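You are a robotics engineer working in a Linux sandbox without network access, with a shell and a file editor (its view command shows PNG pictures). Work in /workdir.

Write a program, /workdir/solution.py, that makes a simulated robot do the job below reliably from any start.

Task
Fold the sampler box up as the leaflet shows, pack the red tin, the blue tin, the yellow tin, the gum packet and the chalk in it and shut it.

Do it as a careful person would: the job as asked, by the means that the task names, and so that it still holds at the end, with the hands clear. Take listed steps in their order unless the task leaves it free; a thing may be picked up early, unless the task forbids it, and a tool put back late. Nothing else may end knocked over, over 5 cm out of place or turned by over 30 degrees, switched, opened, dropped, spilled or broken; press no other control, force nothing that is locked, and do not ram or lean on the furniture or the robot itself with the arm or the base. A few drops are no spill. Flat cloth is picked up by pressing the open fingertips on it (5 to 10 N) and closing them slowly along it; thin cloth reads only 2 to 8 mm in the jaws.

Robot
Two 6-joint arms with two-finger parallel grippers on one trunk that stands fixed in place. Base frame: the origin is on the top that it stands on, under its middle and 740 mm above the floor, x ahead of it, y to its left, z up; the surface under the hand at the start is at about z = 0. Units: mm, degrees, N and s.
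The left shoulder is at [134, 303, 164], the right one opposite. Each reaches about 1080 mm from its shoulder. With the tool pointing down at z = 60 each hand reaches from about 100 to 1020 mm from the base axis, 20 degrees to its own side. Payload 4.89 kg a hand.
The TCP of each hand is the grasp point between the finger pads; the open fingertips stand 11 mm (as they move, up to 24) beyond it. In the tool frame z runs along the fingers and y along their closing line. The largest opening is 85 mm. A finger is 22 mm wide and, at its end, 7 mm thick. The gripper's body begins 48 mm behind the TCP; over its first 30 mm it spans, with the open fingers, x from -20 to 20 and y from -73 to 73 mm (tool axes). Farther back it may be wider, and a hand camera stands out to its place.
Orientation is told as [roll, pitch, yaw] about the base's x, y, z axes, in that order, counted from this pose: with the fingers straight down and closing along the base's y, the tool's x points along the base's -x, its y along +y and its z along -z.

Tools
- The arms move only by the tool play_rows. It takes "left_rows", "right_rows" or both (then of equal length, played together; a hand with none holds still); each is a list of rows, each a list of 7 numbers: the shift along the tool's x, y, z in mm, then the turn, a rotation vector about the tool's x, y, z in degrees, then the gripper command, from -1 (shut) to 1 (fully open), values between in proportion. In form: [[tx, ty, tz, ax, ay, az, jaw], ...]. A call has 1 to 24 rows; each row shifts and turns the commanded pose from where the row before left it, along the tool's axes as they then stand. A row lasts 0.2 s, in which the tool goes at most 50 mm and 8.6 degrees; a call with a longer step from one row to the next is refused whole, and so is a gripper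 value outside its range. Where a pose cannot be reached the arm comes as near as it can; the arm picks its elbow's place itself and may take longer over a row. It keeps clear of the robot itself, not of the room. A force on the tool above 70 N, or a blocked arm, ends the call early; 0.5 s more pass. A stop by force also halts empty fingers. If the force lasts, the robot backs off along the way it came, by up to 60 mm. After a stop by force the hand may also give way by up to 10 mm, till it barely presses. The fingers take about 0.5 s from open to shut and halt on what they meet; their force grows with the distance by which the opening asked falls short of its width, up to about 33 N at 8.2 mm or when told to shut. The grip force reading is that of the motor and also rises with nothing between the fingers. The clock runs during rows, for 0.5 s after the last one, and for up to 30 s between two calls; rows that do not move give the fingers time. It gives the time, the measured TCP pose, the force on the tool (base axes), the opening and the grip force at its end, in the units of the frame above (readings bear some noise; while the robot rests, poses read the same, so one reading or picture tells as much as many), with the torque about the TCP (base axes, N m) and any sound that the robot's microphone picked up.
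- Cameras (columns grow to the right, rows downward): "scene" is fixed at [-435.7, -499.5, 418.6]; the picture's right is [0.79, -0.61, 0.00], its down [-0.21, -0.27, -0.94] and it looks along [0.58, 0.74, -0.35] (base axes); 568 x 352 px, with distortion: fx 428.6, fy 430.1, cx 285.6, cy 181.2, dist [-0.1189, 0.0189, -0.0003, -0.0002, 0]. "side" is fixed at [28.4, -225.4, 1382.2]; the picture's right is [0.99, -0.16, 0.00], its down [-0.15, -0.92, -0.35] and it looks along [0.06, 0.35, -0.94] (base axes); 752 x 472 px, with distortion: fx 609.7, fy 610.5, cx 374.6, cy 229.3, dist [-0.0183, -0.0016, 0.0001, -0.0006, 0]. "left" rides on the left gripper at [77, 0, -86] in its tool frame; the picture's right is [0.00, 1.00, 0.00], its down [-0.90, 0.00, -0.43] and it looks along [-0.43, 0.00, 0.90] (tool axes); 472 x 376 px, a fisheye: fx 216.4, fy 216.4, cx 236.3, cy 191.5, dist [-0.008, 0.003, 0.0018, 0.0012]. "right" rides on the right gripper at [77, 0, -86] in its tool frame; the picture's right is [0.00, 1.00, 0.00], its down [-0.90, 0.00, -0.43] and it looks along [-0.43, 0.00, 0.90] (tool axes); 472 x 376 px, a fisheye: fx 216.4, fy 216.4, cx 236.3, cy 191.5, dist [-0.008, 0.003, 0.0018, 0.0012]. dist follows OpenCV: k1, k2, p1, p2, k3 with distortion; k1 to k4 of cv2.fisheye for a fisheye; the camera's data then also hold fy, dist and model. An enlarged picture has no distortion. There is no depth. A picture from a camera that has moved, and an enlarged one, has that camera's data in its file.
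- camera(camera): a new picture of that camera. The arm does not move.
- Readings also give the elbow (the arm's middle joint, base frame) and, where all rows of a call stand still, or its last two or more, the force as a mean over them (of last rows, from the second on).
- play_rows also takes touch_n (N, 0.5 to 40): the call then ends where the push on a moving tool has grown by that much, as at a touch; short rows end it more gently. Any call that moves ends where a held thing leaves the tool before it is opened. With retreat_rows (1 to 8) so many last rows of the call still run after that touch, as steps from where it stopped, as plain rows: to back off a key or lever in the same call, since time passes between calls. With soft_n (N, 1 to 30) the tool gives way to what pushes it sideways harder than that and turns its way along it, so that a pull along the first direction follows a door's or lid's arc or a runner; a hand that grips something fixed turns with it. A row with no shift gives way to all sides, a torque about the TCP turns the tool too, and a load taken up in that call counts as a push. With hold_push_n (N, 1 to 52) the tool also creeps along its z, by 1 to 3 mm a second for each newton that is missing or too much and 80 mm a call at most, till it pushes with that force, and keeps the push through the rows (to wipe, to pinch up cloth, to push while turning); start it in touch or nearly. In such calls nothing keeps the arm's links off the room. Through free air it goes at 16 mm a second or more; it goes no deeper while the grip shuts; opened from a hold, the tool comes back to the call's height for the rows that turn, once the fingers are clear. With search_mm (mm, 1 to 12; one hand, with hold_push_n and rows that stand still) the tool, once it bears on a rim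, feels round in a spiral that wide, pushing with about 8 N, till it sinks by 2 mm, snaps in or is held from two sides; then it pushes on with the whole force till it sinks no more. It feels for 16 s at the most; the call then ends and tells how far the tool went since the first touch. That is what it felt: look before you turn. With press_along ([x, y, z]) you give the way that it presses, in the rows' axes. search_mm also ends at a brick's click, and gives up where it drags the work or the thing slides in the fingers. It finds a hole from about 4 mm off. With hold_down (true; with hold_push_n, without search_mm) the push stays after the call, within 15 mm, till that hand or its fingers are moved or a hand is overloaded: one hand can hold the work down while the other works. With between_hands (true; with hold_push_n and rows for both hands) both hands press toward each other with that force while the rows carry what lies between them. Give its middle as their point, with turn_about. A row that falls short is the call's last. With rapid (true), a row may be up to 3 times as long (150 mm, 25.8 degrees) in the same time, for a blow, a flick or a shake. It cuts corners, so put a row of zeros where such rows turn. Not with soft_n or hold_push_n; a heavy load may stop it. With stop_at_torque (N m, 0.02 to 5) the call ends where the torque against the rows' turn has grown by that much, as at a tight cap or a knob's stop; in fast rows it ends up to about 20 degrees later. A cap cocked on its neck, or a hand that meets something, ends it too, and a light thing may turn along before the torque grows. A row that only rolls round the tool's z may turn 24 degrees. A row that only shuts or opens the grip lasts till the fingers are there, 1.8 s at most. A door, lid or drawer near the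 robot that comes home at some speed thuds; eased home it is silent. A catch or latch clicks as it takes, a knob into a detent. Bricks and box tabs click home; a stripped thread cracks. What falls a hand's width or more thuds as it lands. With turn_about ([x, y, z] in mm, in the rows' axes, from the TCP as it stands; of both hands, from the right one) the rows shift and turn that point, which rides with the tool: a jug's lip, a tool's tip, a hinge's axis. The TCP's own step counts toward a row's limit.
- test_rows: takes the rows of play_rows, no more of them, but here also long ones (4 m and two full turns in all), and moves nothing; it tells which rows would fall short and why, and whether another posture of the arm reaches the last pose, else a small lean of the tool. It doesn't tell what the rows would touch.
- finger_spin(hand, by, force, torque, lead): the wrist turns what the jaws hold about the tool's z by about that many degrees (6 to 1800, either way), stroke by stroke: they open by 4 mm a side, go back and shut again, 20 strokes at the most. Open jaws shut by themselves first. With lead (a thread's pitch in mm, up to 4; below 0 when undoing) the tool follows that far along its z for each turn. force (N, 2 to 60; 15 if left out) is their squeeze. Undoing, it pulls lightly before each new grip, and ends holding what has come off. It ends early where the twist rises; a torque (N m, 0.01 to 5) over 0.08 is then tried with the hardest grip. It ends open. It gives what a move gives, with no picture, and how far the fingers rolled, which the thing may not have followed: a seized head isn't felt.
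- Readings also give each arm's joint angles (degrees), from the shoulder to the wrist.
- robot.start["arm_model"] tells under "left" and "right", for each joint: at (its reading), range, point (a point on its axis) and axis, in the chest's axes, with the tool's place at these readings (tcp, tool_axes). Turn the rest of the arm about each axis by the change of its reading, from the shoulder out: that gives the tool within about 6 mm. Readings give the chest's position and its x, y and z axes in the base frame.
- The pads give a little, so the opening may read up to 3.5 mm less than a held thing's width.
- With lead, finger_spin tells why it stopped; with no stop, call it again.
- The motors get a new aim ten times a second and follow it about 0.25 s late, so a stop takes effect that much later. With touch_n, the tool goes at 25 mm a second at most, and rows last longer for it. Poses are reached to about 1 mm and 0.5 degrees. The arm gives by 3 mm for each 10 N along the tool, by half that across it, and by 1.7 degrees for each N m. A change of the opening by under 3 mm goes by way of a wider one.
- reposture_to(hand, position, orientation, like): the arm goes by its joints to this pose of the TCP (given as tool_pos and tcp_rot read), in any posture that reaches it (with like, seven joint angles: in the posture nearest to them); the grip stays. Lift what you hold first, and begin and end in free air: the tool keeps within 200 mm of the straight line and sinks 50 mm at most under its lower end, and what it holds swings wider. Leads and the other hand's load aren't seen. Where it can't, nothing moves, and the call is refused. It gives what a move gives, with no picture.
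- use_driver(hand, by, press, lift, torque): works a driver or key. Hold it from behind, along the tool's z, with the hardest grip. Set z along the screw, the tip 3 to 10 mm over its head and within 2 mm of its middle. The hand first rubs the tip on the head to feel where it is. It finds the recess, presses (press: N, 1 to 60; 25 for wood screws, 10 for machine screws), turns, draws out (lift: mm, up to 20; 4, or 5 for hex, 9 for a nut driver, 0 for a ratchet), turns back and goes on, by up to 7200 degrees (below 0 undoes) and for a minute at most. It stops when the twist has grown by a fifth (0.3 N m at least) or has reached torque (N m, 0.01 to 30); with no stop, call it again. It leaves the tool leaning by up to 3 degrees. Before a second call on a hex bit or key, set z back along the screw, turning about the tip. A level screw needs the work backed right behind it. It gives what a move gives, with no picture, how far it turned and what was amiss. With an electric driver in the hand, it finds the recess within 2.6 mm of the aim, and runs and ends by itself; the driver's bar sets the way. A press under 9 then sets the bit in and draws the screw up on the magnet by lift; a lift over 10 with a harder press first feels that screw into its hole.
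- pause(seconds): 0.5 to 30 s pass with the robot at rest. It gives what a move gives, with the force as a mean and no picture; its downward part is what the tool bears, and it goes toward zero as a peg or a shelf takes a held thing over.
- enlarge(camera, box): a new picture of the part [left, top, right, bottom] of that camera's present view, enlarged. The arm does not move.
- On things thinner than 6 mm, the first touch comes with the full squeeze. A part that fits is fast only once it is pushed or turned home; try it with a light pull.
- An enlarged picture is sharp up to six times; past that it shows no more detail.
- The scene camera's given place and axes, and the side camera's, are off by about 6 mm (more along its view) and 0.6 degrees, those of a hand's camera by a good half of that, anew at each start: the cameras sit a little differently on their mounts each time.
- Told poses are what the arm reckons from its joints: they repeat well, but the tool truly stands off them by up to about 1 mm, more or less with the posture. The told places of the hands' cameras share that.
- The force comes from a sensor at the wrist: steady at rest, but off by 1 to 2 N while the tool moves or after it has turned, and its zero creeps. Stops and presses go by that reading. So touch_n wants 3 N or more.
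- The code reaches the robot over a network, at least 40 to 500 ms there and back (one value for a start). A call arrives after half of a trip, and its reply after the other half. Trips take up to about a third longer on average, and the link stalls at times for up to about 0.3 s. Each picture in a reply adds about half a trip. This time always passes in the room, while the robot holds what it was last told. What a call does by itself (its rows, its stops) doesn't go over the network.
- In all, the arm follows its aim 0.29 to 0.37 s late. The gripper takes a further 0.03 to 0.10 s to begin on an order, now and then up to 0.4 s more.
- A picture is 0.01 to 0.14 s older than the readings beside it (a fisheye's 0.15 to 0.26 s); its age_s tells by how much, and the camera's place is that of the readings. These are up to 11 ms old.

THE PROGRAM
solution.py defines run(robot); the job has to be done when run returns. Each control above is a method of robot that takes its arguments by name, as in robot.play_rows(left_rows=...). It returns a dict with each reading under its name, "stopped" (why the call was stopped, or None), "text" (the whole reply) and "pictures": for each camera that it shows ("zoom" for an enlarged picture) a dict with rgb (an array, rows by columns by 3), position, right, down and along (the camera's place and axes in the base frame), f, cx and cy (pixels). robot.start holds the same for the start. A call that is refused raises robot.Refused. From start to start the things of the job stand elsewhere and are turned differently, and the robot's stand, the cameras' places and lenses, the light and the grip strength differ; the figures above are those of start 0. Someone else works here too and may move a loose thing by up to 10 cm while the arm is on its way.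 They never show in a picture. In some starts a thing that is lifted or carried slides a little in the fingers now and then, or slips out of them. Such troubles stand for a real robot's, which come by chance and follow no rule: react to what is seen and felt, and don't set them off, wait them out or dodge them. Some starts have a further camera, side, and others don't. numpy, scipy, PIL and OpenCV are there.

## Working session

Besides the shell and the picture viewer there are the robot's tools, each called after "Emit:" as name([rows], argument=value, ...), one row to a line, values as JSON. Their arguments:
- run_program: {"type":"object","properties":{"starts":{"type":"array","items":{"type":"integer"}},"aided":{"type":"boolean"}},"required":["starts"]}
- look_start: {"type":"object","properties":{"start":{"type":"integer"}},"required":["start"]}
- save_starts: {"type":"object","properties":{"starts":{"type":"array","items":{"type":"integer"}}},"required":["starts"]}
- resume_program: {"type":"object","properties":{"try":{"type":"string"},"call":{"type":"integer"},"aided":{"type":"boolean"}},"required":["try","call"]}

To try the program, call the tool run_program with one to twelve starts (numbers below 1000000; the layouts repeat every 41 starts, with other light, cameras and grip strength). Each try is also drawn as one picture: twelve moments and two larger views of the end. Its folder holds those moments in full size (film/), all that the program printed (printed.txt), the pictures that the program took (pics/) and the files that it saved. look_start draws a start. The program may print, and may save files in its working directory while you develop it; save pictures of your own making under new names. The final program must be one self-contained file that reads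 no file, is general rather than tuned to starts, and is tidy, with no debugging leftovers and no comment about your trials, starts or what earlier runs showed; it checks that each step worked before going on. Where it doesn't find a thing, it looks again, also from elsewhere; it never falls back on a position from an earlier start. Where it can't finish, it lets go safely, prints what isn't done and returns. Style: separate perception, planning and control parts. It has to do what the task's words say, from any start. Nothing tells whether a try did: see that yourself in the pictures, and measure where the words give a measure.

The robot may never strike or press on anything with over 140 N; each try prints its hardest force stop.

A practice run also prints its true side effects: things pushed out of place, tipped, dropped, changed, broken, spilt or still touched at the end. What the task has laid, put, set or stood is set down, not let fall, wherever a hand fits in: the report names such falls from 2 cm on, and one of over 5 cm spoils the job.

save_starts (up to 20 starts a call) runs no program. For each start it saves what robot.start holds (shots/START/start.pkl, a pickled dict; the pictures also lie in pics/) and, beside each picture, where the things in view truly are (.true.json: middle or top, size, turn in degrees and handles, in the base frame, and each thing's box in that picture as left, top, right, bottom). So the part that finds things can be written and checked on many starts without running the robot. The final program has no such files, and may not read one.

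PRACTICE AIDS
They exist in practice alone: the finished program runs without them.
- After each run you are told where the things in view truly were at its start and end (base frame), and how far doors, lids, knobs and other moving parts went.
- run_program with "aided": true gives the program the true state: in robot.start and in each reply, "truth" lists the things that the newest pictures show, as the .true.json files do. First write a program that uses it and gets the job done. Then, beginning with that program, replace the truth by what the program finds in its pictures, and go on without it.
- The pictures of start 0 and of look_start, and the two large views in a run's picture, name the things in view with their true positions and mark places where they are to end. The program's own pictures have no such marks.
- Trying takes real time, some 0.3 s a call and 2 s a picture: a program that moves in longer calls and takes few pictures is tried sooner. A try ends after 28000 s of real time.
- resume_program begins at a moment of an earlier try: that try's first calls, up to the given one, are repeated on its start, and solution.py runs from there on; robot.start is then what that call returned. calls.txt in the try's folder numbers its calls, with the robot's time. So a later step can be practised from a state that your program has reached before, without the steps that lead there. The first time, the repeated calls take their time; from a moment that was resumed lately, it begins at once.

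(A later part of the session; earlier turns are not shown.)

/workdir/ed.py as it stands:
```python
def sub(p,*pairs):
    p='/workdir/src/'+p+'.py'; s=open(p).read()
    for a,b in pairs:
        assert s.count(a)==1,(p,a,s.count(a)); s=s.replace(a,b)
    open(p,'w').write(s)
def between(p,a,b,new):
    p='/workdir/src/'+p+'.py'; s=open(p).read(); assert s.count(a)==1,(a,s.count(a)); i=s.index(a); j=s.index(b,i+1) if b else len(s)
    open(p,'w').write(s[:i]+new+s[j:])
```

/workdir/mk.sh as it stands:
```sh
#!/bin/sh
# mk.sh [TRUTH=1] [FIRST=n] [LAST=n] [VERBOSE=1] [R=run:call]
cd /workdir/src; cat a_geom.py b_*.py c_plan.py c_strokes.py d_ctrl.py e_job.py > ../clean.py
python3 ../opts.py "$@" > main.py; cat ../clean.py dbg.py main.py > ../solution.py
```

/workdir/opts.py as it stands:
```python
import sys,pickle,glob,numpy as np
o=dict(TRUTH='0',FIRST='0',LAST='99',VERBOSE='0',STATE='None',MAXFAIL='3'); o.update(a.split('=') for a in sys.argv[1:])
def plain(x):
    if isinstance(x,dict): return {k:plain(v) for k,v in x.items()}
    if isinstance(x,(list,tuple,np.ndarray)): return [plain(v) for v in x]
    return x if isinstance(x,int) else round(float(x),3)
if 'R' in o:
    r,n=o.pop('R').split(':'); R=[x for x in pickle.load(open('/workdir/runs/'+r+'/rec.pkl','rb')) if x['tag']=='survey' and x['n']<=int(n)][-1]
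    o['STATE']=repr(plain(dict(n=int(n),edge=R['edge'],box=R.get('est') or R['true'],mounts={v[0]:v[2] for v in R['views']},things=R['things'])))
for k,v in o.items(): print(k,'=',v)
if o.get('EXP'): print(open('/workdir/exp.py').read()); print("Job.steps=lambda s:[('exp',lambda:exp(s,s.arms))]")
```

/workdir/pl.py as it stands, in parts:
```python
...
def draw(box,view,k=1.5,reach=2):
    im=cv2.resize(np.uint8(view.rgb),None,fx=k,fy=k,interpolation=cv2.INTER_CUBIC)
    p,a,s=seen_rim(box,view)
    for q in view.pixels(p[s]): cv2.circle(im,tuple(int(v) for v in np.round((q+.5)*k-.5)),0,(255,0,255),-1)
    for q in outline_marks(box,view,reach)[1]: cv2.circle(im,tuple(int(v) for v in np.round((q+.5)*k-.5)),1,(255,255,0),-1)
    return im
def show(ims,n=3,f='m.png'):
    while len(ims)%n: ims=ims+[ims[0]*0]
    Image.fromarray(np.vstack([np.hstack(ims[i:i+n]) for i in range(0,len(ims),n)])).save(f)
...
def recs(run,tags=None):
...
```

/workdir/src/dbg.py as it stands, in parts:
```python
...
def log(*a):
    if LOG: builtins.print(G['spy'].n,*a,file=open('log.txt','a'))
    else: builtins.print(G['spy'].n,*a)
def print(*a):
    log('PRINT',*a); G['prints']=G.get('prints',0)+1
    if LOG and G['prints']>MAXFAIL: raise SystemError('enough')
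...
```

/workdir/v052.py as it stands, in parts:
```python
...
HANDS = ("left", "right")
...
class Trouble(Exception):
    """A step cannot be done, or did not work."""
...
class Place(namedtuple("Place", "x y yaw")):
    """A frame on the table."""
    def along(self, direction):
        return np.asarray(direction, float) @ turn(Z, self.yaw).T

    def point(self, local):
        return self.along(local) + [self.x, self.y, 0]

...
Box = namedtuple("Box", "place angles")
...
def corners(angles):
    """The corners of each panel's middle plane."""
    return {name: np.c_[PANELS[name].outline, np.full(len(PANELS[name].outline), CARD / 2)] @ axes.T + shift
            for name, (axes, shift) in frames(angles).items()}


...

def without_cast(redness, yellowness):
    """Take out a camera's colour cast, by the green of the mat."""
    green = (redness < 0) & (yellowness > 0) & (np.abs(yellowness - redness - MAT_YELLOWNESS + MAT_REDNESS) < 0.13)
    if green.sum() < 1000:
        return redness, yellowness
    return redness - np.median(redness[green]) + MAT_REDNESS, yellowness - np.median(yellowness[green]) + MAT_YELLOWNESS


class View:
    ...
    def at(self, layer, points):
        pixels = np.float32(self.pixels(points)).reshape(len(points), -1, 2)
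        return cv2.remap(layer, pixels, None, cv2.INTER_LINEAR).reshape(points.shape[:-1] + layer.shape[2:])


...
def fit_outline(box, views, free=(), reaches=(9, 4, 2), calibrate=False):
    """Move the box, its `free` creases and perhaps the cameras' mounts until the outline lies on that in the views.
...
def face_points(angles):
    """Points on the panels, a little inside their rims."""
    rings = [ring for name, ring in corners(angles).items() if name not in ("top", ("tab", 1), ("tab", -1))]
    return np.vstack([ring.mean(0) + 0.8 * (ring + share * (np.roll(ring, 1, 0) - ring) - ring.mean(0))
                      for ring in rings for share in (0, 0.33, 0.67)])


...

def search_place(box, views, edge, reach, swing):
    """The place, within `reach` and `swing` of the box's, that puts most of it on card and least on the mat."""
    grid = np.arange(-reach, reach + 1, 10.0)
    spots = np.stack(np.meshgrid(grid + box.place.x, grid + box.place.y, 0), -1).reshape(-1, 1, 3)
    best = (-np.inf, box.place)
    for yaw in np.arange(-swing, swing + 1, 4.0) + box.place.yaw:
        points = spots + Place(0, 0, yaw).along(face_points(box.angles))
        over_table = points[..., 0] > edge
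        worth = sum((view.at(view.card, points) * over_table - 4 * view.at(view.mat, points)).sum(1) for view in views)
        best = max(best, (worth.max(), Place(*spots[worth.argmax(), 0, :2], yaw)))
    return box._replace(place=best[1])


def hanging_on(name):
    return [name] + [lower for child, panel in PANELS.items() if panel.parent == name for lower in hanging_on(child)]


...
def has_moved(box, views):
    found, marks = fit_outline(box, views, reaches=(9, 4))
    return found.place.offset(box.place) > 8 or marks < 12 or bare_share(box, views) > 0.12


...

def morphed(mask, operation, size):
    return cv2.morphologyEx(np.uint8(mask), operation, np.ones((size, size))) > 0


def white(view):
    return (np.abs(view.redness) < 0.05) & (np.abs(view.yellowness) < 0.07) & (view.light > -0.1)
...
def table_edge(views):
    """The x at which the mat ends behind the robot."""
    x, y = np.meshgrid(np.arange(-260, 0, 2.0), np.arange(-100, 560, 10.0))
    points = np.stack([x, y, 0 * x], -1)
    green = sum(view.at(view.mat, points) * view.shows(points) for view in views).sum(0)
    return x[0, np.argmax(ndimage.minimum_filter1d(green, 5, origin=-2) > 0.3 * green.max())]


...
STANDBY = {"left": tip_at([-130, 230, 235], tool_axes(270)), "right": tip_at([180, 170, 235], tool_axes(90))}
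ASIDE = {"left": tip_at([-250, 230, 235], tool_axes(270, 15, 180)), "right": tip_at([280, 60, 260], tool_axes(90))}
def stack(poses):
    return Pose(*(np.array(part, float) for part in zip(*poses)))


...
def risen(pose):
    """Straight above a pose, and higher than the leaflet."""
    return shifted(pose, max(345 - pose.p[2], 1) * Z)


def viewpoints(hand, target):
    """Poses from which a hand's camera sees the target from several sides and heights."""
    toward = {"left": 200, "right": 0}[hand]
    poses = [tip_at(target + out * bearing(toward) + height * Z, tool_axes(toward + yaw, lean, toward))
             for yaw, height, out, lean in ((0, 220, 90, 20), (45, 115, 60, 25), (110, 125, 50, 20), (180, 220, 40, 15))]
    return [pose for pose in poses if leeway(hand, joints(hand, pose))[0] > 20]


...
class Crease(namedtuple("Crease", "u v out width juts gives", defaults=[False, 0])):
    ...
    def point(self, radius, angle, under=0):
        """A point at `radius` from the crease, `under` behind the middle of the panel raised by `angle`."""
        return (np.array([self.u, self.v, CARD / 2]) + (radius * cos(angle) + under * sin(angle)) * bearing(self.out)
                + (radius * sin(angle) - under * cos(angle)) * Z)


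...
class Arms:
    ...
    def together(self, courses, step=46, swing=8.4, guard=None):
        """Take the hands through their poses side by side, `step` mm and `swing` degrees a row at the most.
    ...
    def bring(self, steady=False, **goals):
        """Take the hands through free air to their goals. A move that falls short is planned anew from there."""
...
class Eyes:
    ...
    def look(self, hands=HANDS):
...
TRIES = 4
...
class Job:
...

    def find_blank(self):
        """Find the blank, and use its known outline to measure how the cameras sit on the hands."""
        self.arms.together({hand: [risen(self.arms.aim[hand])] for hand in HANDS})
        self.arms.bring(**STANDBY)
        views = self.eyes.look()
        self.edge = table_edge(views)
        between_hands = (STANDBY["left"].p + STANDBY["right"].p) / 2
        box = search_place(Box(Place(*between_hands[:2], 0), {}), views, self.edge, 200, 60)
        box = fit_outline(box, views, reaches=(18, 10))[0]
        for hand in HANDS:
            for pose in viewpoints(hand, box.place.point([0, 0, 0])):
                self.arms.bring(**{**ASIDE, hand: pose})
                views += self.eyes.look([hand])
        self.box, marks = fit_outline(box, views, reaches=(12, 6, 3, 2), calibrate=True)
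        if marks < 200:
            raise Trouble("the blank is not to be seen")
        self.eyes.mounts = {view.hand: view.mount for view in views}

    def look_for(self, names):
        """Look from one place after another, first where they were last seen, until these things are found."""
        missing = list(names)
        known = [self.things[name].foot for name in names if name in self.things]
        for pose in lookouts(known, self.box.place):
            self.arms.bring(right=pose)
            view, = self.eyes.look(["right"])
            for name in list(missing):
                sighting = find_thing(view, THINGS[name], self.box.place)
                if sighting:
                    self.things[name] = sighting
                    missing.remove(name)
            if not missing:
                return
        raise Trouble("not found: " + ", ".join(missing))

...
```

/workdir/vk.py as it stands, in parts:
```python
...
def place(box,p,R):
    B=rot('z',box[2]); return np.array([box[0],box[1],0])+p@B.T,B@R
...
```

```bash
cd /workdir && export OMP_NUM_THREADS=1 && cat > t.py <<'E'
exec(open('/workdir/pl.py').read())
r=next(recs((52,16),['blank'])); V=r['V'](); print(len(V),r['true'])
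for v in V: v.mount=np.zeros(6)
e=table_edge(V[:2]); print(e)
b=search_place(Box(Place(25,200,0),{}),V[:2],e,200,60); print(b)
b=fit_outline(b,V[:2],reaches=(18,10)); print(b)
ims=[draw(b[0],v,1) for v in V[:3]]+[np.uint8(np.dstack([v.card,v.mat,0*v.mat])*255) for v in V[:3]]
show(ims)
E
python3 t.py
```

```text
6 Box(place=Place(x=np.float64(103.5563433694678), y=np.float64(254.80223285115724), yaw=np.float64(-4.7437543967907425)), angles={})
-48.0
Box(place=Place(x=np.float64(115.0), y=np.float64(390.0), yaw=np.float64(-4.0)), angles={})
(Box(place=Place(x=np.float64(118.37977983492523), y=np.float64(384.12898514168796), yaw=np.float64(-6.094273477061821)), angles={}), 39)
```

View /workdir/m.png

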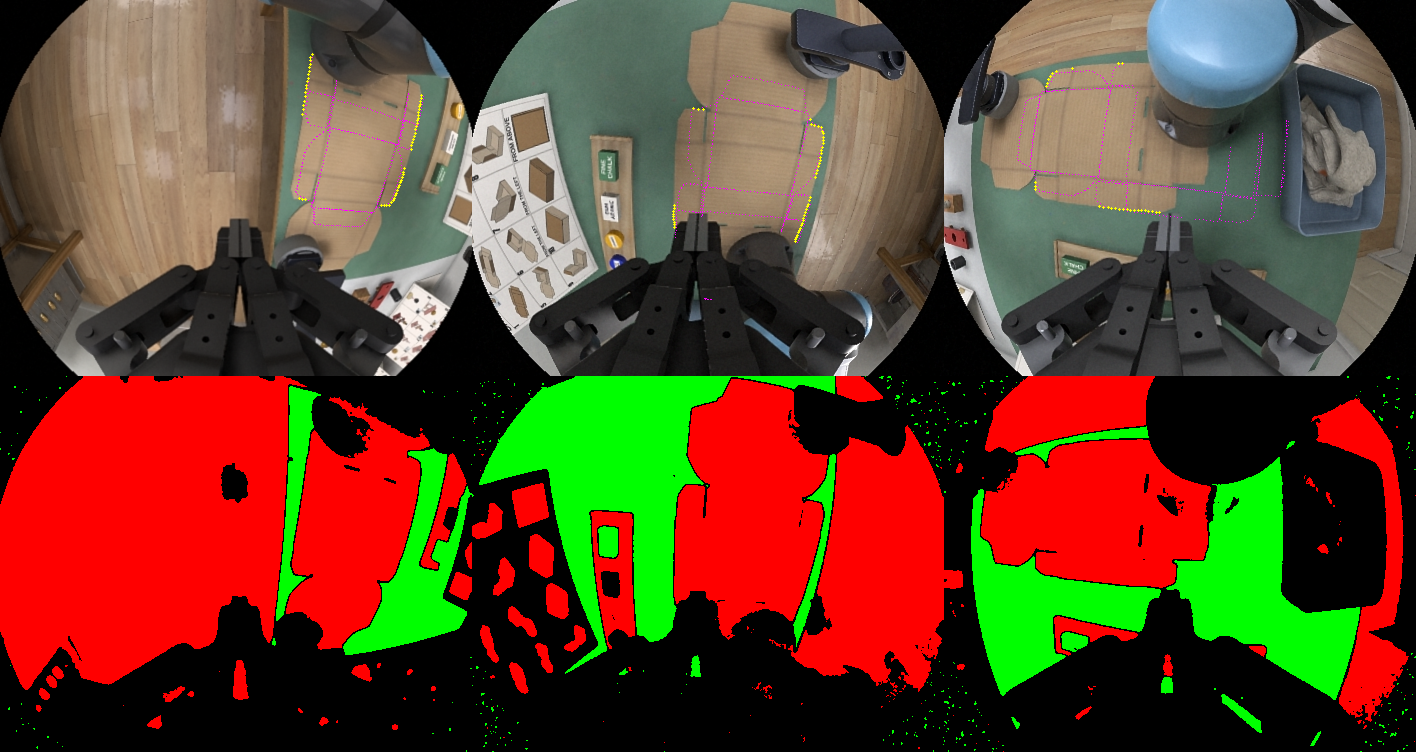

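```bash
cd /workdir && export OMP_NUM_THREADS=1 && python3 - <<'E'
exec(open('ed.py').read())
between('b_2see','def search_place(','def hanging_on','''def halo_points(angles):
    """Points on the table some 20 mm outside the box."""
    shadow = np.zeros((80, 80), np.uint8)
    for ring in corners(angles).values():
        cv2.fillConvexPoly(shadow, np.int32(ring[:, 1::-1] / 10 + 40.5), 1)
    halo = np.argwhere(morphed(shadow, cv2.MORPH_DILATE, 5) & ~morphed(shadow, cv2.MORPH_DILATE, 3))[::3]
    return np.c_[10.0 * (halo - 40), np.zeros(len(halo))]


def search_place(box, views, edge, reach, swing):
    """The place, within `reach` and `swing` of the box's, that puts most of it on card and has most mat around it."""
    grid = np.arange(-reach, reach + 1, 10.0)
    spots = np.stack(np.meshgrid(grid + box.place.x, grid + box.place.y, 0), -1).reshape(-1, 1, 3)
    faces, halo = face_points(box.angles), halo_points(box.angles)
    for_card, for_mat = np.repeat([[1, -4], [-0.5, 2]], [len(faces), len(halo)], 0).T
    best = (-np.inf, box.place)
    for yaw in np.arange(-swing, swing + 1, 4.0) + box.place.yaw:
        points = spots + Place(0, 0, yaw).along(np.vstack([faces, halo]))
        card, mat = np.moveaxis(sum(view.at(np.dstack([view.card, view.mat]), points) for view in views), -1, 0)
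        worth = (card * (points[..., 0] > edge)) @ for_card + mat @ for_mat
        best = max(best, (worth.max(), Place(*spots[worth.argmax(), 0, :2], yaw)))
    return box._replace(place=best[1])


''')
M='''def morphed(mask, operation, size):
    return cv2.morphologyEx(np.uint8(mask), operation, np.ones((size, size))) > 0


'''
sub('b_3things',(M,''))
sub('b_2see',('def without_cast(',M+'def without_cast('))
between('e_job','    def find_blank(self):','    def look_for','''    def find_blank(self):
        """Find the blank, and use its known outline to measure how the cameras sit on the hands."""
        self.arms.together({hand: [risen(self.arms.aim[hand])] for hand in HANDS})
        between_hands = Box(Place(*(STANDBY["left"].p + STANDBY["right"].p)[:2] / 2, 0), {})
        for _ in range(TRIES):
            self.arms.bring(**STANDBY)
            views = self.eyes.look()
            self.edge = table_edge(views)
            box = search_place(between_hands, views, self.edge, 200, 60)
            for hand in HANDS:
                for pose in viewpoints(hand, box.place.point([0, 0, 0])):
                    self.arms.bring(**{**ASIDE, hand: pose})
                    views += self.eyes.look([hand])
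            box = fit_outline(search_place(box, views, self.edge, 150, 12), views, reaches=(18, 10))[0]
            self.box, marks = fit_outline(box, views, reaches=(12, 6, 3, 2), calibrate=True)
            if marks > 200 and not any(has_moved(self.box, [view]) for view in (views[1], views[-1])):
                self.eyes.mounts = {view.hand: view.mount for view in views}
                return
        raise Trouble("the blank is not to be seen")

''')
E
cat > t.py <<'E'
exec(open('/workdir/pl.py').read())
from multiprocessing import Pool
def f(d):
    run=tuple(map(int,os.path.basename(d).split('_start')))
    try: r=next(recs(run,['blank'])); V=r['V']()
    except Exception as e: return None
    for v in V: v.mount=np.zeros(6)
    e=table_edge(V[:2]); T=np.array(r['true'].place)
    a=search_place(Box(Place(25,200,0),{}),V[:2],e,200,60); b=search_place(a,V,e,150,12)
    c,m=fit_outline(fit_outline(b,V,reaches=(18,10))[0],V,reaches=(12,6,3,2),calibrate=True)
    return run,a.place-T,b.place-T,c.place-T,m,[int(has_moved(c,[v])) for v in V]
D={d.split('start')[1]:d for d in sorted(glob.glob('runs/0[345]*')) if os.path.exists(d+'/log.txt') and 'BLANK' in open(d+'/log.txt').read() or d.endswith('052_start16')}
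for r in Pool(6).map(f,D.values()):
    if r: print(*r)
E
python3 t.py; cat ev.py
```

```text
(40, 1) [-0.1  0.5 -0.1] [-0.1  0.5 -0.1] [-1.2  0.3  0.3] 1484 [0, 0, 0, 0, 0, 0, 0, 0, 0, 0]
(38, 2) [3.6 2.8 1.1] [3.6 2.8 1.1] [ 0.4 -0.  -0. ] 1285 [0, 0, 0, 0, 0, 0, 0, 0, 0]
(41, 28) [-6.6  2.4 -0.2] [ 3.4  2.4 -0.2] [-0.1 -0.3  0.1] 1235 [0, 0, 0, 0, 0, 0, 0, 0, 0, 0]
(52, 7) [-0.8 -8.6  2.1] [-0.8 -8.6 -1.9] [ 0.2 -0.2  0.3] 1429 [0, 0, 0, 0, 0, 0, 0, 0, 0, 0]
(40, 24) [-2.2  3.2  0.2] [-2.2 -6.8  0.2] [ 0.1 -0.7  0.1] 1382 [0, 0, 0, 0, 0, 0, 0, 0, 0, 0]
(40, 3) [-0.3  0.7 -1.1] [-0.3  0.7 -1.1] [-0.1 -0.4 -0.3] 1007 [0, 0, 0, 0, 0, 0, 0, 0, 0, 0]
(50, 37) [-4.  -4.9 -1.6] [-4.  -4.9  2.4] [ 0.7 -1.6  0.3] 1471 [0, 0, 0, 0, 0, 0, 0, 0, 0, 0]
(52, 8) [-0.5 -0.6 -1.6] [-0.5 -0.6 -1.6] [-0.5 -0.2 -0.3] 1457 [0, 0, 0, 0, 0, 0, 0, 0, 0, 0]
(50, 20) [4.8 5.2 1.4] [-5.2 -4.8  1.4] [ 0.3 -0.   0.2] 1150 [0, 0, 0, 0, 0, 0, 0, 0, 0, 0]
(50, 26) [-1.8 -0.8 -1.2] [-1.8 -0.8 -1.2] [ 1.2 -0.8 -0.1] 1035 [0, 0, 0, 0, 0, 0, 0, 0, 0, 0]
(50, 11) [-4.7  2.5  0. ] [-4.7  2.5  0. ] [0.7 0.1 0. ] 1440 [0, 0, 0, 0, 0, 0, 0, 0, 0]
(52, 12) [-0.6  0.8 -0.3] [-0.6  0.8 -0.3] [ 1.  -0.8  0.4] 1440 [0, 0, 0, 0, 0, 0, 0, 0, 0, 0]
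(52, 34) [-6.3  1.   1.4] [-6.3  1.   1.4] [0.1 0.1 0.2] 1428 [0, 0, 0, 0, 0, 0, 0, 0, 0, 0]
(52, 6) [-4.9 -2.5  1. ] [-4.9 -2.5  1. ] [-0.3 -0.5  0. ] 1404 [0, 0, 0, 0, 0, 0, 0, 0, 0, 0]
(51, 9) [ 5.6 -0.7 -2.6] [ 5.6 -0.7 -2.6] [0.6 0.9 0. ] 1449 [0, 0, 0, 0, 0, 0, 0, 0, 0, 0]
(52, 16) [ 1.4 -4.8  0.7] [ 1.4 -4.8  0.7] [ 0.4 -0.2  0.1] 767 [0, 0, 0, 0, 0, 0]
(52, 29) [-3.9 -5.2  2.4] [-3.9 -5.2 -1.6] [ 0.1 -0.5  0.1] 1357 [0, 0, 0, 0, 0, 0, 0, 0, 0, 0]
(52, 35) [0.7 6.2 2. ] [ 0.7 -3.8  2. ] [ 0.6 -0.1  0.1] 1354 [0, 0, 0, 0, 0, 0, 0, 0, 0, 0]
exec(open('/workdir/pl.py').read())
import sys
def sh(k): return k if isinstance(k,str) else k[0][0]+''.join('+-'[i<0] for i in k[1:])
def one(a):
    run,n=a; r=[r for r in recs(run,['survey']) if r['n']==n][0]; t=time.time()
    try: b=relocate(r['prior'],r['V'](),r['edge'],[dict(zip(R,a)) for a in itertools.product(*R.values())] if isinstance(R:=r['ranges'],dict) and R else R)
    except Trouble as e: return f'{run} {n} {e}',9
    T=r['true']; e=np.array(b.place)-T.place; bad={sh(k):(round(b.angles.get(k,0)),round(T.angles.get(k,0))) for k in PANELS if abs(b.angles.get(k,0)-T.angles.get(k,0))>4}
    return f"{run} {n} {e} {bad} {time.time()-t:.0f}s".replace("'",''),max(np.abs(e).max(),3*bool(bad))
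if __name__=='__main__':
    from multiprocessing import Pool
    A=[(run,r['n']) for a in sys.argv[1:] for run in [tuple(map(int,a.split('/')))] for r in recs(run,['survey'])]
    O=Pool(2).map(one,A,1); print(len(O),'surveys; median',np.median([o[1] for o in O]))
    for o in O:
        if o[1]>2: print(o[0])
```

```bash
cd /workdir && export OMP_NUM_THREADS=1 && sed -i 's/if marks > 200 and/if marks > 500 and/' src/e_job.py && ./mk.sh MAXFAIL=8 && python3 -c "import solution" && nproc
```

```text
1
```

Emit:
run_program(starts=[41,43,45,46,50,51,54,55,56,57,58,59], aided=true)

```text
start 41: the program ran to its end; ended at 1313 s after 708 calls; force stops 0; side effects: none; picture: runs/053_start41/film.png
truly, at the start (base frame, mm): sampler box middle [72.0, 183.0, 2.0], turned 174.0 degrees; tin middle [316.0, 402.0, 18.0], turned -114.0 degrees; sampler box inside top [71.0, 182.0, 3.0], turned 174.0 degrees; tin middle [306.0, 333.0, 18.0], turned -99.0 degrees; tin middle [295.0, 264.0, 18.0], turned -84.0 degrees; gum packet middle [284.0, 188.0, 18.0], turned -99.0 degrees; chalk middle [271.0, 105.0, 18.0], turned -99.0 degrees; leaflet middle [520.0, 219.0, 133.0], turned -99.0 degrees; order board middle [294.0, 254.0, 7.0], turned -99.0 degrees; sampler box left back ear middle [165.0, 67.0, 2.0], turned to 0.0 degrees (shut 90.0, open 0.0); sampler box left side middle [177.0, 172.0, 2.0], turned to 0.0 degrees (shut 90.0, open 0.0); sampler box left lid wing middle [144.0, -35.0, 2.0], turned to 0.0 degrees (shut 90.0, open 0.0); sampler box left front ear middle [188.0, 279.0, 2.0], turned to -0.0 degrees (shut 90.0, open 0.0); tube socket middle [359.0, -230.0, 21.0], turned -90.0 degrees; empty paint tube middle [189.0, -198.0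, 45.0], turned -90.0 degrees; yoke middle [284.0, -222.0, 16.0], turned -90.0 degrees
truly, at the end (base frame, mm): sampler box middle [107.0, 208.0, 2.0], turned 172.0 degrees; tin middle [61.0, 236.0, 12.0], turned -32.0 degrees; sampler box inside top [107.0, 206.0, 3.0], turned 172.0 degrees; tin middle [107.0, 229.0, 12.0], turned -17.0 degrees; tin middle [152.0, 221.0, 12.0], turned -1.0 degrees; gum packet middle [67.0, 174.0, 12.0], turned -8.0 degrees; chalk middle [136.0, 163.0, 12.0], turned -8.0 degrees; sampler box lid middle [106.0, 203.0, 46.0], turned to 91.8 degrees (shut 90.0, open 0.0); sampler box left lid wing middle [184.0, 194.0, 28.0], turned to 87.7 degrees (shut 90.0, open 0.0); sampler box left side middle [188.0, 196.0, 26.0], turned to 89.4 degrees (shut 90.0, open 0.0); sampler box left back ear middle [150.0, 123.0, 26.0], turned to 90.0 degrees (shut 90.0, open 0.0); sampler box wall top middle [118.0, 286.0, 50.0], turned to 90.9 degrees (shut 90.0, open 0.0); sampler box back wall middle [95.0, 127.0, 26.0], turned to 90.5 degrees (shut 90.0, open 0.0); sampler box left front ear middle [170.0, 278.0, 26.0], turned to 89.6 degrees (shut 90.0, open 0.0); sampler box lid flap middle [117.0, 275.0, 24.0], turned to 98.3 degrees (shut 90.0, open 0.0); sampler box inner wall middle [118.0, 282.0, 26.0], turned to 88.2 degrees (shut 90.0, open 0.0)
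truly, parts that move: sampler box left back ear turns from 90 (shut) to 0 (open) degrees: 0 at the start, -12 to 144.5 on the way, 90 at the end; sampler box left side turns from 90 (shut) to 0 (open) degrees: 0 at the start, 0 to 140.3 on the way, 89.4 at the end; sampler box left lid wing turns from 90 (shut) to 0 (open) degrees: 0 at the start, 0 to 95.9 on the way, 87.7 at the end; sampler box left front ear turns from 90 (shut) to 0 (open) degrees: -0 at the start, -12 to 144.8 on the way, 89.6 at the end; sampler box right side turns from 90 (shut) to 0 (open) degrees: 0 at the start, 0 to 142.8 on the way, 89.5 at the end; sampler box right front ear turns from 90 (shut) to 0 (open) degrees: -0 at the start, -18.5 to 144.5 on the way, 89.6 at the end; sampler box right back ear turns from 90 (shut) to 0 (open) degrees: 0 at the start, -18.5 to 144.6 on the way, 87.1 at the end; sampler box front wall turns from 90 (shut) to 0 (open) degrees: -0 at the start, -0 to 90 on the way, 89.4 at the end

start 43: the program ran to its end; ended at 1339 s after 727 calls; force stops 0; side effects: none; picture: runs/053_start43/film.png
truly, at the start (base frame, mm): sampler box middle [71.0, 277.0, 2.0], turned 179.0 degrees; tin middle [324.0, 94.0, 18.0], turned 82.0 degrees; sampler box inside top [71.0, 276.0, 3.0], turned 179.0 degrees; tin middle [316.0, 163.0, 18.0], turned 97.0 degrees; tin middle [308.0, 233.0, 18.0], turned 112.0 degrees; gum packet middle [299.0, 309.0, 18.0], turned 97.0 degrees; chalk middle [290.0, 392.0, 18.0], turned 97.0 degrees; leaflet middle [516.0, 181.0, 133.0], turned -97.0 degrees; order board middle [307.0, 243.0, 7.0], turned 97.0 degrees; sampler box left lid wing middle [162.0, 66.0, 2.0], turned to 0.0 degrees (shut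 90.0, open 0.0); tube socket middle [359.0, -230.0, 21.0], turned -90.0 degrees; sampler box left back ear middle [174.0, 170.0, 2.0], turned to 0.0 degrees (shut 90.0, open 0.0); yoke middle [284.0, -222.0, 16.0], turned -90.0 degrees; empty paint tube middle [189.0, -198.0, 45.0], turned -90.0 degrees; sampler box left side middle [177.0, 275.0, 2.0], turned to 0.0 degrees (shut 90.0, open 0.0); sampler box lid middle [67.0, 71.0, 2.0], turned to 0.0 degrees (shut 90.0, open 0.0)
truly, at the end (base frame, mm): sampler box middle [105.0, 210.0, 2.0], turned 171.0 degrees; tin middle [155.0, 224.0, 12.0], turned 163.0 degrees; sampler box inside top [105.0, 208.0, 3.0], turned 171.0 degrees; tin middle [108.0, 231.0, 12.0], turned 178.0 degrees; tin middle [60.0, 238.0, 12.0], turned -167.0 degrees; gum packet middle [135.0, 166.0, 12.0], turned 171.0 degrees; chalk middle [65.0, 177.0, 12.0], turned 171.0 degrees; sampler box lid middle [104.0, 205.0, 47.0], turned to 91.7 degrees (shut 90.0, open 0.0); sampler box left lid wing middle [182.0, 195.0, 28.0], turned to 87.7 degrees (shut 90.0, open 0.0); sampler box left side middle [186.0, 197.0, 26.0], turned to 89.4 degrees (shut 90.0, open 0.0); sampler box left back ear middle [147.0, 124.0, 26.0], turned to 90.0 degrees (shut 90.0, open 0.0); sampler box wall top middle [117.0, 287.0, 50.0], turned to 90.7 degrees (shut 90.0, open 0.0); sampler box back wall middle [92.0, 129.0, 26.0], turned to 90.5 degrees (shut 90.0, open 0.0); sampler box left front ear middle [169.0, 279.0, 26.0], turned to 89.6 degrees (shut 90.0, open 0.0); sampler box lid flap middle [116.0, 277.0, 24.0], turned to 96.7 degrees (shut 90.0, open 0.0); sampler box inner wall middle [117.0, 283.0, 26.0], turned to 88.4 degrees (shut 90.0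, open 0.0)
truly, parts that move: sampler box left lid wing turns from 90 (shut) to 0 (open) degrees: 0 at the start, 0 to 96.3 on the way, 87.7 at the end; sampler box left back ear turns from 90 (shut) to 0 (open) degrees: 0 at the start, -14.2 to 144.6 on the way, 90 at the end; sampler box left side turns from 90 (shut) to 0 (open) degrees: 0 at the start, 0 to 141.3 on the way, 89.4 at the end; sampler box lid turns from 90 (shut) to 0 (open) degrees: 0 at the start, -1.4 to 91.7 on the way, 91.7 at the end; sampler box right side turns from 90 (shut) to 0 (open) degrees: 0 at the start, 0 to 141.5 on the way, 89.5 at the end; sampler box right back ear turns from 90 (shut) to 0 (open) degrees: 0 at the start, -14.5 to 145.7 on the way, 87.1 at the end; sampler box right front ear turns from 90 (shut) to 0 (open) degrees: -0 at the start, -14.5 to 144.8 on the way, 89.6 at the end; sampler box right lid wing turns from 90 (shut) to 0 (open) degrees: 0 at the start, 0 to 98.1 on the way, 87.3 at the end

start 45: the program ran to its end; ended at 1255 s after 666 calls; force stops 0; side effects: none; picture: runs/053_start45/film.png
truly, at the start (base frame, mm): sampler box middle [83.0, 246.0, 2.0], turned 176.0 degrees; tin middle [265.0, 261.0, 18.0], turned -100.0 degrees; sampler box inside top [83.0, 245.0, 3.0], turned 176.0 degrees; tin middle [271.0, 191.0, 18.0], turned -85.0 degrees; tin middle [277.0, 122.0, 18.0], turned -70.0 degrees; gum packet middle [283.0, 45.0, 18.0], turned -85.0 degrees; chalk middle [289.0, -38.0, 18.0], turned -85.0 degrees; leaflet middle [537.0, 202.0, 133.0], turned -80.0 degrees; order board middle [277.0, 112.0, 7.0], turned -85.0 degrees; tube socket middle [359.0, -230.0, 21.0], turned -90.0 degrees;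 yoke middle [284.0, -222.0, 16.0], turned -90.0 degrees; sampler box left lid wing middle [165.0, 31.0, 2.0], turned to 0.0 degrees (shut 90.0, open 0.0); sampler box left back ear middle [182.0, 135.0, 2.0], turned to 0.0 degrees (shut 90.0, open 0.0); empty paint tube middle [189.0, -198.0, 45.0], turned -90.0 degrees; sampler box left side middle [189.0, 240.0, 2.0], turned to 0.0 degrees (shut 90.0, open 0.0); brass nozzle middle [189.0, -258.0, 29.0], turned -90.0 degrees
truly, at the end (base frame, mm): sampler box middle [107.0, 202.0, 2.0], turned 90.0 degrees; tin middle [128.0, 253.0, 12.0], turned -100.0 degrees; sampler box inside top [105.0, 202.0, 3.0], turned 90.0 degrees; tin middle [128.0, 203.0, 12.0], turned -84.0 degrees; tin middle [222.0, 135.0, 14.0], turned -66.0 degrees; gum packet middle [283.0, 45.0, 18.0], turned -85.0 degrees; chalk middle [289.0, -38.0, 18.0], turned -85.0 degrees; sampler box lid flap middle [-88.0, 201.0, 161.0], turned to 99.9 degrees (shut 90.0, open 0.0); sampler box lid middle [-59.0, 201.0, 92.0], turned to 14.4 degrees (shut 90.0, open 0.0); sampler box right lid wing middle [-50.0, 289.0, 103.0], turned to 52.6 degrees (shut 90.0, open 0.0); sampler box left lid wing middle [-49.0, 112.0, 103.0], turned to 51.2 degrees (shut 90.0, open 0.0); sampler box wall top middle [185.0, 202.0, 49.0], turned to 92.1 degrees (shut 90.0, open 0.0); sampler box left front ear middle [185.0, 149.0, 26.0], turned to 89.6 degrees (shut 90.0, open 0.0); sampler box inner wall middle [182.0, 202.0, 26.0], turned to 87.1 degrees (shut 90.0, open 0.0); sampler box front wall middle [189.0, 202.0, 26.0], turned to 89.4 degrees (shut 90.0, open 0.0); sampler box left side middle [107.0, 120.0, 26.0], turned to 89.5 degrees (shut 90.0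, open 0.0)
truly, parts that move: sampler box left lid wing turns from 90 (shut) to 0 (open) degrees: 0 at the start, 0 to 90.2 on the way, 51.2 at the end; sampler box left back ear turns from 90 (shut) to 0 (open) degrees: 0 at the start, -13.2 to 144.6 on the way, 85.6 at the end; sampler box left side turns from 90 (shut) to 0 (open) degrees: 0 at the start, 0 to 140.9 on the way, 89.5 at the end; sampler box right back ear turns from 90 (shut) to 0 (open) degrees: 0 at the start, -14.5 to 143.7 on the way, 86 at the end; sampler box right lid wing turns from 90 (shut) to 0 (open) degrees: 0 at the start, 0 to 92.6 on the way, 52.6 at the end; sampler box back wall turns from 90 (shut) to 0 (open) degrees: -0 at the start, -1.5 to 45.2 on the way, 45.2 at the end; sampler box lid turns from 90 (shut) to 0 (open) degrees: 0 at the start, -1.4 to 34.4 on the way, 14.4 at the end; sampler box right side turns from 90 (shut) to 0 (open) degrees: 0 at the start, 0 to 141.5 on the way, 89.4 at the end

start 46: the program ran to its end; ended at 1347 s after 746 calls; force stops 0; side effects: none; picture: runs/053_start46/film.png
truly, at the start (base frame, mm): sampler box middle [97.0, 185.0, 2.0], turned -174.0 degrees; tin middle [305.0, 247.0, 18.0], turned -103.0 degrees; sampler box inside top [97.0, 183.0, 3.0], turned -174.0 degrees; tin middle [307.0, 177.0, 18.0], turned -88.0 degrees; tin middle [310.0, 107.0, 18.0], turned -73.0 degrees; gum packet middle [312.0, 30.0, 18.0], turned -88.0 degrees; chalk middle [315.0, -53.0, 18.0], turned -88.0 degrees; leaflet middle [548.0, 224.0, 133.0], turned -91.0 degrees; order board middle [310.0, 97.0, 7.0], turned -88.0 degrees; painting t-shirt middle [88.0, 674.0, 38.0], its own corners (two of the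 hem, then the upper outer ends) [[80.0, 754.0, 6.0], [91.0, 682.0, 5.0], [-10.0, 625.0, 5.0], [164.0, 729.0, 5.0]], the middle of its top edge [64.0, 586.0, 12.0], 20% lying open; sampler box left back ear middle [212.0, 91.0, 2.0], turned to 0.0 degrees (shut 90.0, open 0.0); sampler box left lid wing middle [213.0, -14.0, 2.0], turned to 0.0 degrees (shut 90.0, open 0.0); basket middle [79.0, 678.0, 35.0], turned 180.0 degrees; sampler box left front ear middle [191.0, 303.0, 2.0], turned to -0.0 degrees (shut 90.0, open 0.0); tube socket middle [359.0, -230.0, 21.0], turned -90.0 degrees; sampler box left side middle [202.0, 196.0, 2.0], turned to 0.0 degrees (shut 90.0, open 0.0)
truly, at the end (base frame, mm): sampler box middle [106.0, 209.0, 2.0], turned 172.0 degrees; tin middle [61.0, 236.0, 12.0], turned -20.0 degrees; sampler box inside top [105.0, 207.0, 3.0], turned 172.0 degrees; tin middle [107.0, 229.0, 12.0], turned -1.0 degrees; tin middle [155.0, 223.0, 12.0], turned 9.0 degrees; gum packet middle [66.0, 174.0, 12.0], turned -9.0 degrees; chalk middle [136.0, 166.0, 12.0], turned -8.0 degrees; sampler box lid middle [105.0, 204.0, 46.0], turned to 91.8 degrees (shut 90.0, open 0.0); sampler box left lid wing middle [182.0, 196.0, 28.0], turned to 87.7 degrees (shut 90.0, open 0.0); sampler box left side middle [186.0, 197.0, 26.0], turned to 89.4 degrees (shut 90.0, open 0.0); sampler box left back ear middle [148.0, 124.0, 26.0], turned to 90.0 degrees (shut 90.0, open 0.0); sampler box wall top middle [117.0, 287.0, 50.0], turned to 90.8 degrees (shut 90.0, open 0.0); sampler box back wall middle [94.0, 128.0, 26.0], turned to 90.5 degrees (shut 90.0, open 0.0); sampler box left front ear middle [169.0, 279.0, 26.0], turned to 89.6 degrees (shut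 90.0, open 0.0); sampler box lid flap middle [115.0, 277.0, 24.0], turned to 96.3 degrees (shut 90.0, open 0.0); sampler box inner wall middle [116.0, 283.0, 26.0], turned to 88.3 degrees (shut 90.0, open 0.0)
truly, parts that move: sampler box left back ear turns from 90 (shut) to 0 (open) degrees: 0 at the start, -13 to 145.3 on the way, 90 at the end; sampler box left lid wing turns from 90 (shut) to 0 (open) degrees: 0 at the start, 0 to 95.1 on the way, 87.7 at the end; sampler box left front ear turns from 90 (shut) to 0 (open) degrees: -0 at the start, -13.1 to 145.9 on the way, 89.6 at the end; sampler box left side turns from 90 (shut) to 0 (open) degrees: 0 at the start, 0 to 140.8 on the way, 89.4 at the end; sampler box right front ear turns from 90 (shut) to 0 (open) degrees: -0 at the start, -14.2 to 144.7 on the way, 89.6 at the end; sampler box right side turns from 90 (shut) to 0 (open) degrees: 0 at the start, 0 to 141.3 on the way, 89.5 at the end; sampler box right back ear turns from 90 (shut) to 0 (open) degrees: 0 at the start, -14.2 to 144.8 on the way, 87 at the end; sampler box front wall turns from 90 (shut) to 0 (open) degrees: -0 at the start, -0 to 90.3 on the way, 89.4 at the end

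start 50: the program ran to its end; ended at 1247 s after 713 calls; force stops 0; side effects: none; picture: runs/053_start50/film.png
truly, at the start (base frame, mm): sampler box middle [89.0, 221.0, 2.0], turned -178.0 degrees; tin middle [277.0, 387.0, 18.0], turned -100.0 degrees; sampler box inside top [89.0, 219.0, 3.0], turned -178.0 degrees; tin middle [283.0, 317.0, 18.0], turned -85.0 degrees; tin middle [289.0, 247.0, 18.0], turned -70.0 degrees; gum packet middle [296.0, 171.0, 18.0], turned -85.0 degrees; chalk middle [304.0, 88.0, 18.0], turned -85.0 degrees; leaflet middle [513.0, 253.0, 133.0], turned -80.0 degrees; tube socket middle [359.0, -230.0, 21.0], turned -90.0 degrees; sampler box left lid wing middle [194.0, 16.0, 2.0], turned to 0.0 degrees (shut 90.0, open 0.0); yoke middle [284.0, -222.0, 16.0], turned -90.0 degrees; order board middle [290.0, 237.0, 7.0], turned -85.0 degrees; sampler box left back ear middle [199.0, 120.0, 2.0], turned to 0.0 degrees (shut 90.0, open 0.0); empty paint tube middle [189.0, -198.0, 45.0], turned -90.0 degrees; sampler box left side middle [195.0, 226.0, 2.0], turned to 0.0 degrees (shut 90.0, open 0.0); brass nozzle middle [189.0, -258.0, 29.0], turned -90.0 degrees
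truly, at the end (base frame, mm): sampler box middle [106.0, 211.0, 2.0], turned 172.0 degrees; tin middle [59.0, 241.0, 12.0], turned -32.0 degrees; sampler box inside top [105.0, 210.0, 3.0], turned 172.0 degrees; tin middle [106.0, 235.0, 12.0], turned -2.0 degrees; tin middle [153.0, 228.0, 12.0], turned 12.0 degrees; gum packet middle [65.0, 179.0, 12.0], turned -7.0 degrees; chalk middle [135.0, 169.0, 12.0], turned -8.0 degrees; sampler box lid middle [105.0, 207.0, 47.0], turned to 91.7 degrees (shut 90.0, open 0.0); sampler box left lid wing middle [182.0, 199.0, 28.0], turned to 87.7 degrees (shut 90.0, open 0.0); sampler box left side middle [187.0, 200.0, 26.0], turned to 89.4 degrees (shut 90.0, open 0.0); sampler box left back ear middle [149.0, 126.0, 26.0], turned to 90.0 degrees (shut 90.0, open 0.0); sampler box wall top middle [117.0, 289.0, 50.0], turned to 90.7 degrees (shut 90.0, open 0.0); sampler box back wall middle [95.0, 131.0, 26.0], turned to 90.5 degrees (shut 90.0, open 0.0); sampler box left front ear middle [169.0, 282.0, 26.0], turned to 89.6 degrees (shut 90.0, open 0.0); sampler box lid flap middle [115.0, 279.0, 24.0], turned to 98.2 degrees (shut 90.0, open 0.0); sampler box inner wall middle [116.0, 285.0, 26.0], turned to 88.4 degrees (shut 90.0, open 0.0)
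truly, parts that move: sampler box left lid wing turns from 90 (shut) to 0 (open) degrees: 0 at the start, 0 to 95.4 on the way, 87.7 at the end; sampler box left back ear turns from 90 (shut) to 0 (open) degrees: 0 at the start, -10.8 to 144.5 on the way, 90 at the end; sampler box left side turns from 90 (shut) to 0 (open) degrees: 0 at the start, 0 to 139.7 on the way, 89.4 at the end; sampler box right side turns from 90 (shut) to 0 (open) degrees: 0 at the start, 0 to 142.4 on the way, 89.5 at the end; sampler box right back ear turns from 90 (shut) to 0 (open) degrees: 0 at the start, -17.3 to 144.6 on the way, 90 at the end; sampler box right front ear turns from 90 (shut) to 0 (open) degrees: -0 at the start, -17.4 to 144.6 on the way, 89.6 at the end; sampler box back wall turns from 90 (shut) to 0 (open) degrees: -0 at the start, -0.8 to 90.5 on the way, 90.5 at the end; sampler box right lid wing turns from 90 (shut) to 0 (open) degrees: 0 at the start, 0 to 95 on the way, 87.3 at the end

start 51: the program ran to its end; ended at 1272 s after 740 calls; force stops 0; side effects: none; picture: runs/053_start51/film.png
truly, at the start (base frame, mm): sampler box middle [88.0, 253.0, 2.0], turned 175.0 degrees; tin middle [304.0, 388.0, 18.0], turned -115.0 degrees; sampler box inside top [88.0, 251.0, 3.0], turned 175.0 degrees; tin middle [292.0, 319.0, 18.0], turned -100.0 degrees; tin middle [280.0, 250.0, 18.0], turned -85.0 degrees; gum packet middle [267.0, 174.0, 18.0], turned -100.0 degrees; chalk middle [252.0, 92.0, 18.0], turned -100.0 degrees; leaflet middle [548.0, 242.0, 133.0], turned -82.0 degrees; order board middle [278.0, 240.0, 7.0], turned -100.0 degrees; tube socket middle [359.0, -230.0, 21.0], turned -90.0 degrees; sampler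 box left back ear middle [184.0, 138.0, 2.0], turned to 0.0 degrees (shut 90.0, open 0.0); sampler box left lid wing middle [164.0, 36.0, 2.0], turned to 0.0 degrees (shut 90.0, open 0.0); yoke middle [284.0, -222.0, 16.0], turned -90.0 degrees; sampler box left side middle [194.0, 243.0, 2.0], turned to 0.0 degrees (shut 90.0, open 0.0); empty paint tube middle [189.0, -198.0, 45.0], turned -90.0 degrees; painting t-shirt middle [88.0, 674.0, 38.0], its own corners (two of the hem, then the upper outer ends) [[80.0, 754.0, 6.0], [91.0, 682.0, 5.0], [-10.0, 625.0, 5.0], [164.0, 729.0, 5.0]], the middle of its top edge [64.0, 586.0, 12.0], 20% lying open
truly, at the end (base frame, mm): sampler box middle [105.0, 209.0, 2.0], turned 172.0 degrees; tin middle [58.0, 236.0, 12.0], turned -33.0 degrees; sampler box inside top [105.0, 207.0, 3.0], turned 172.0 degrees; tin middle [106.0, 230.0, 12.0], turned -18.0 degrees; tin middle [155.0, 223.0, 12.0], turned -3.0 degrees; gum packet middle [65.0, 175.0, 12.0], turned -8.0 degrees; chalk middle [134.0, 165.0, 12.0], turned -8.0 degrees; sampler box lid middle [105.0, 204.0, 46.0], turned to 92.2 degrees (shut 90.0, open 0.0); sampler box left lid wing middle [182.0, 195.0, 27.0], turned to 87.8 degrees (shut 90.0, open 0.0); sampler box left side middle [186.0, 197.0, 26.0], turned to 89.5 degrees (shut 90.0, open 0.0); sampler box left back ear middle [148.0, 124.0, 26.0], turned to 90.0 degrees (shut 90.0, open 0.0); sampler box wall top middle [117.0, 286.0, 50.0], turned to 90.1 degrees (shut 90.0, open 0.0); sampler box back wall middle [94.0, 128.0, 26.0], turned to 90.5 degrees (shut 90.0, open 0.0); sampler box lid flap middle [115.0, 276.0, 23.0], turned to 97.9 degrees (shut 90.0, open 0.0); sampler box inner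 wall middle [116.0, 283.0, 26.0], turned to 89.1 degrees (shut 90.0, open 0.0); sampler box front wall middle [117.0, 290.0, 26.0], turned to 89.4 degrees (shut 90.0, open 0.0)
truly, parts that move: sampler box left back ear turns from 90 (shut) to 0 (open) degrees: 0 at the start, -11.9 to 145.3 on the way, 90 at the end; sampler box left lid wing turns from 90 (shut) to 0 (open) degrees: 0 at the start, 0 to 96 on the way, 87.8 at the end; sampler box left side turns from 90 (shut) to 0 (open) degrees: 0 at the start, 0 to 140.3 on the way, 89.5 at the end; sampler box right back ear turns from 90 (shut) to 0 (open) degrees: 0 at the start, -18 to 145.5 on the way, 87 at the end; sampler box right side turns from 90 (shut) to 0 (open) degrees: 0 at the start, 0 to 142.6 on the way, 89.3 at the end; sampler box right lid wing turns from 90 (shut) to 0 (open) degrees: 0 at the start, 0 to 96.8 on the way, 87.2 at the end; sampler box back wall turns from 90 (shut) to 0 (open) degrees: -0 at the start, -1 to 90.5 on the way, 90.5 at the end; sampler box lid turns from 90 (shut) to 0 (open) degrees: 0 at the start, -1.3 to 92.2 on the way, 92.2 at the end

start 54: the program ran to its end; ended at 259 s after 152 calls; force stops 0; side effects: none; picture: runs/053_start54/film.png
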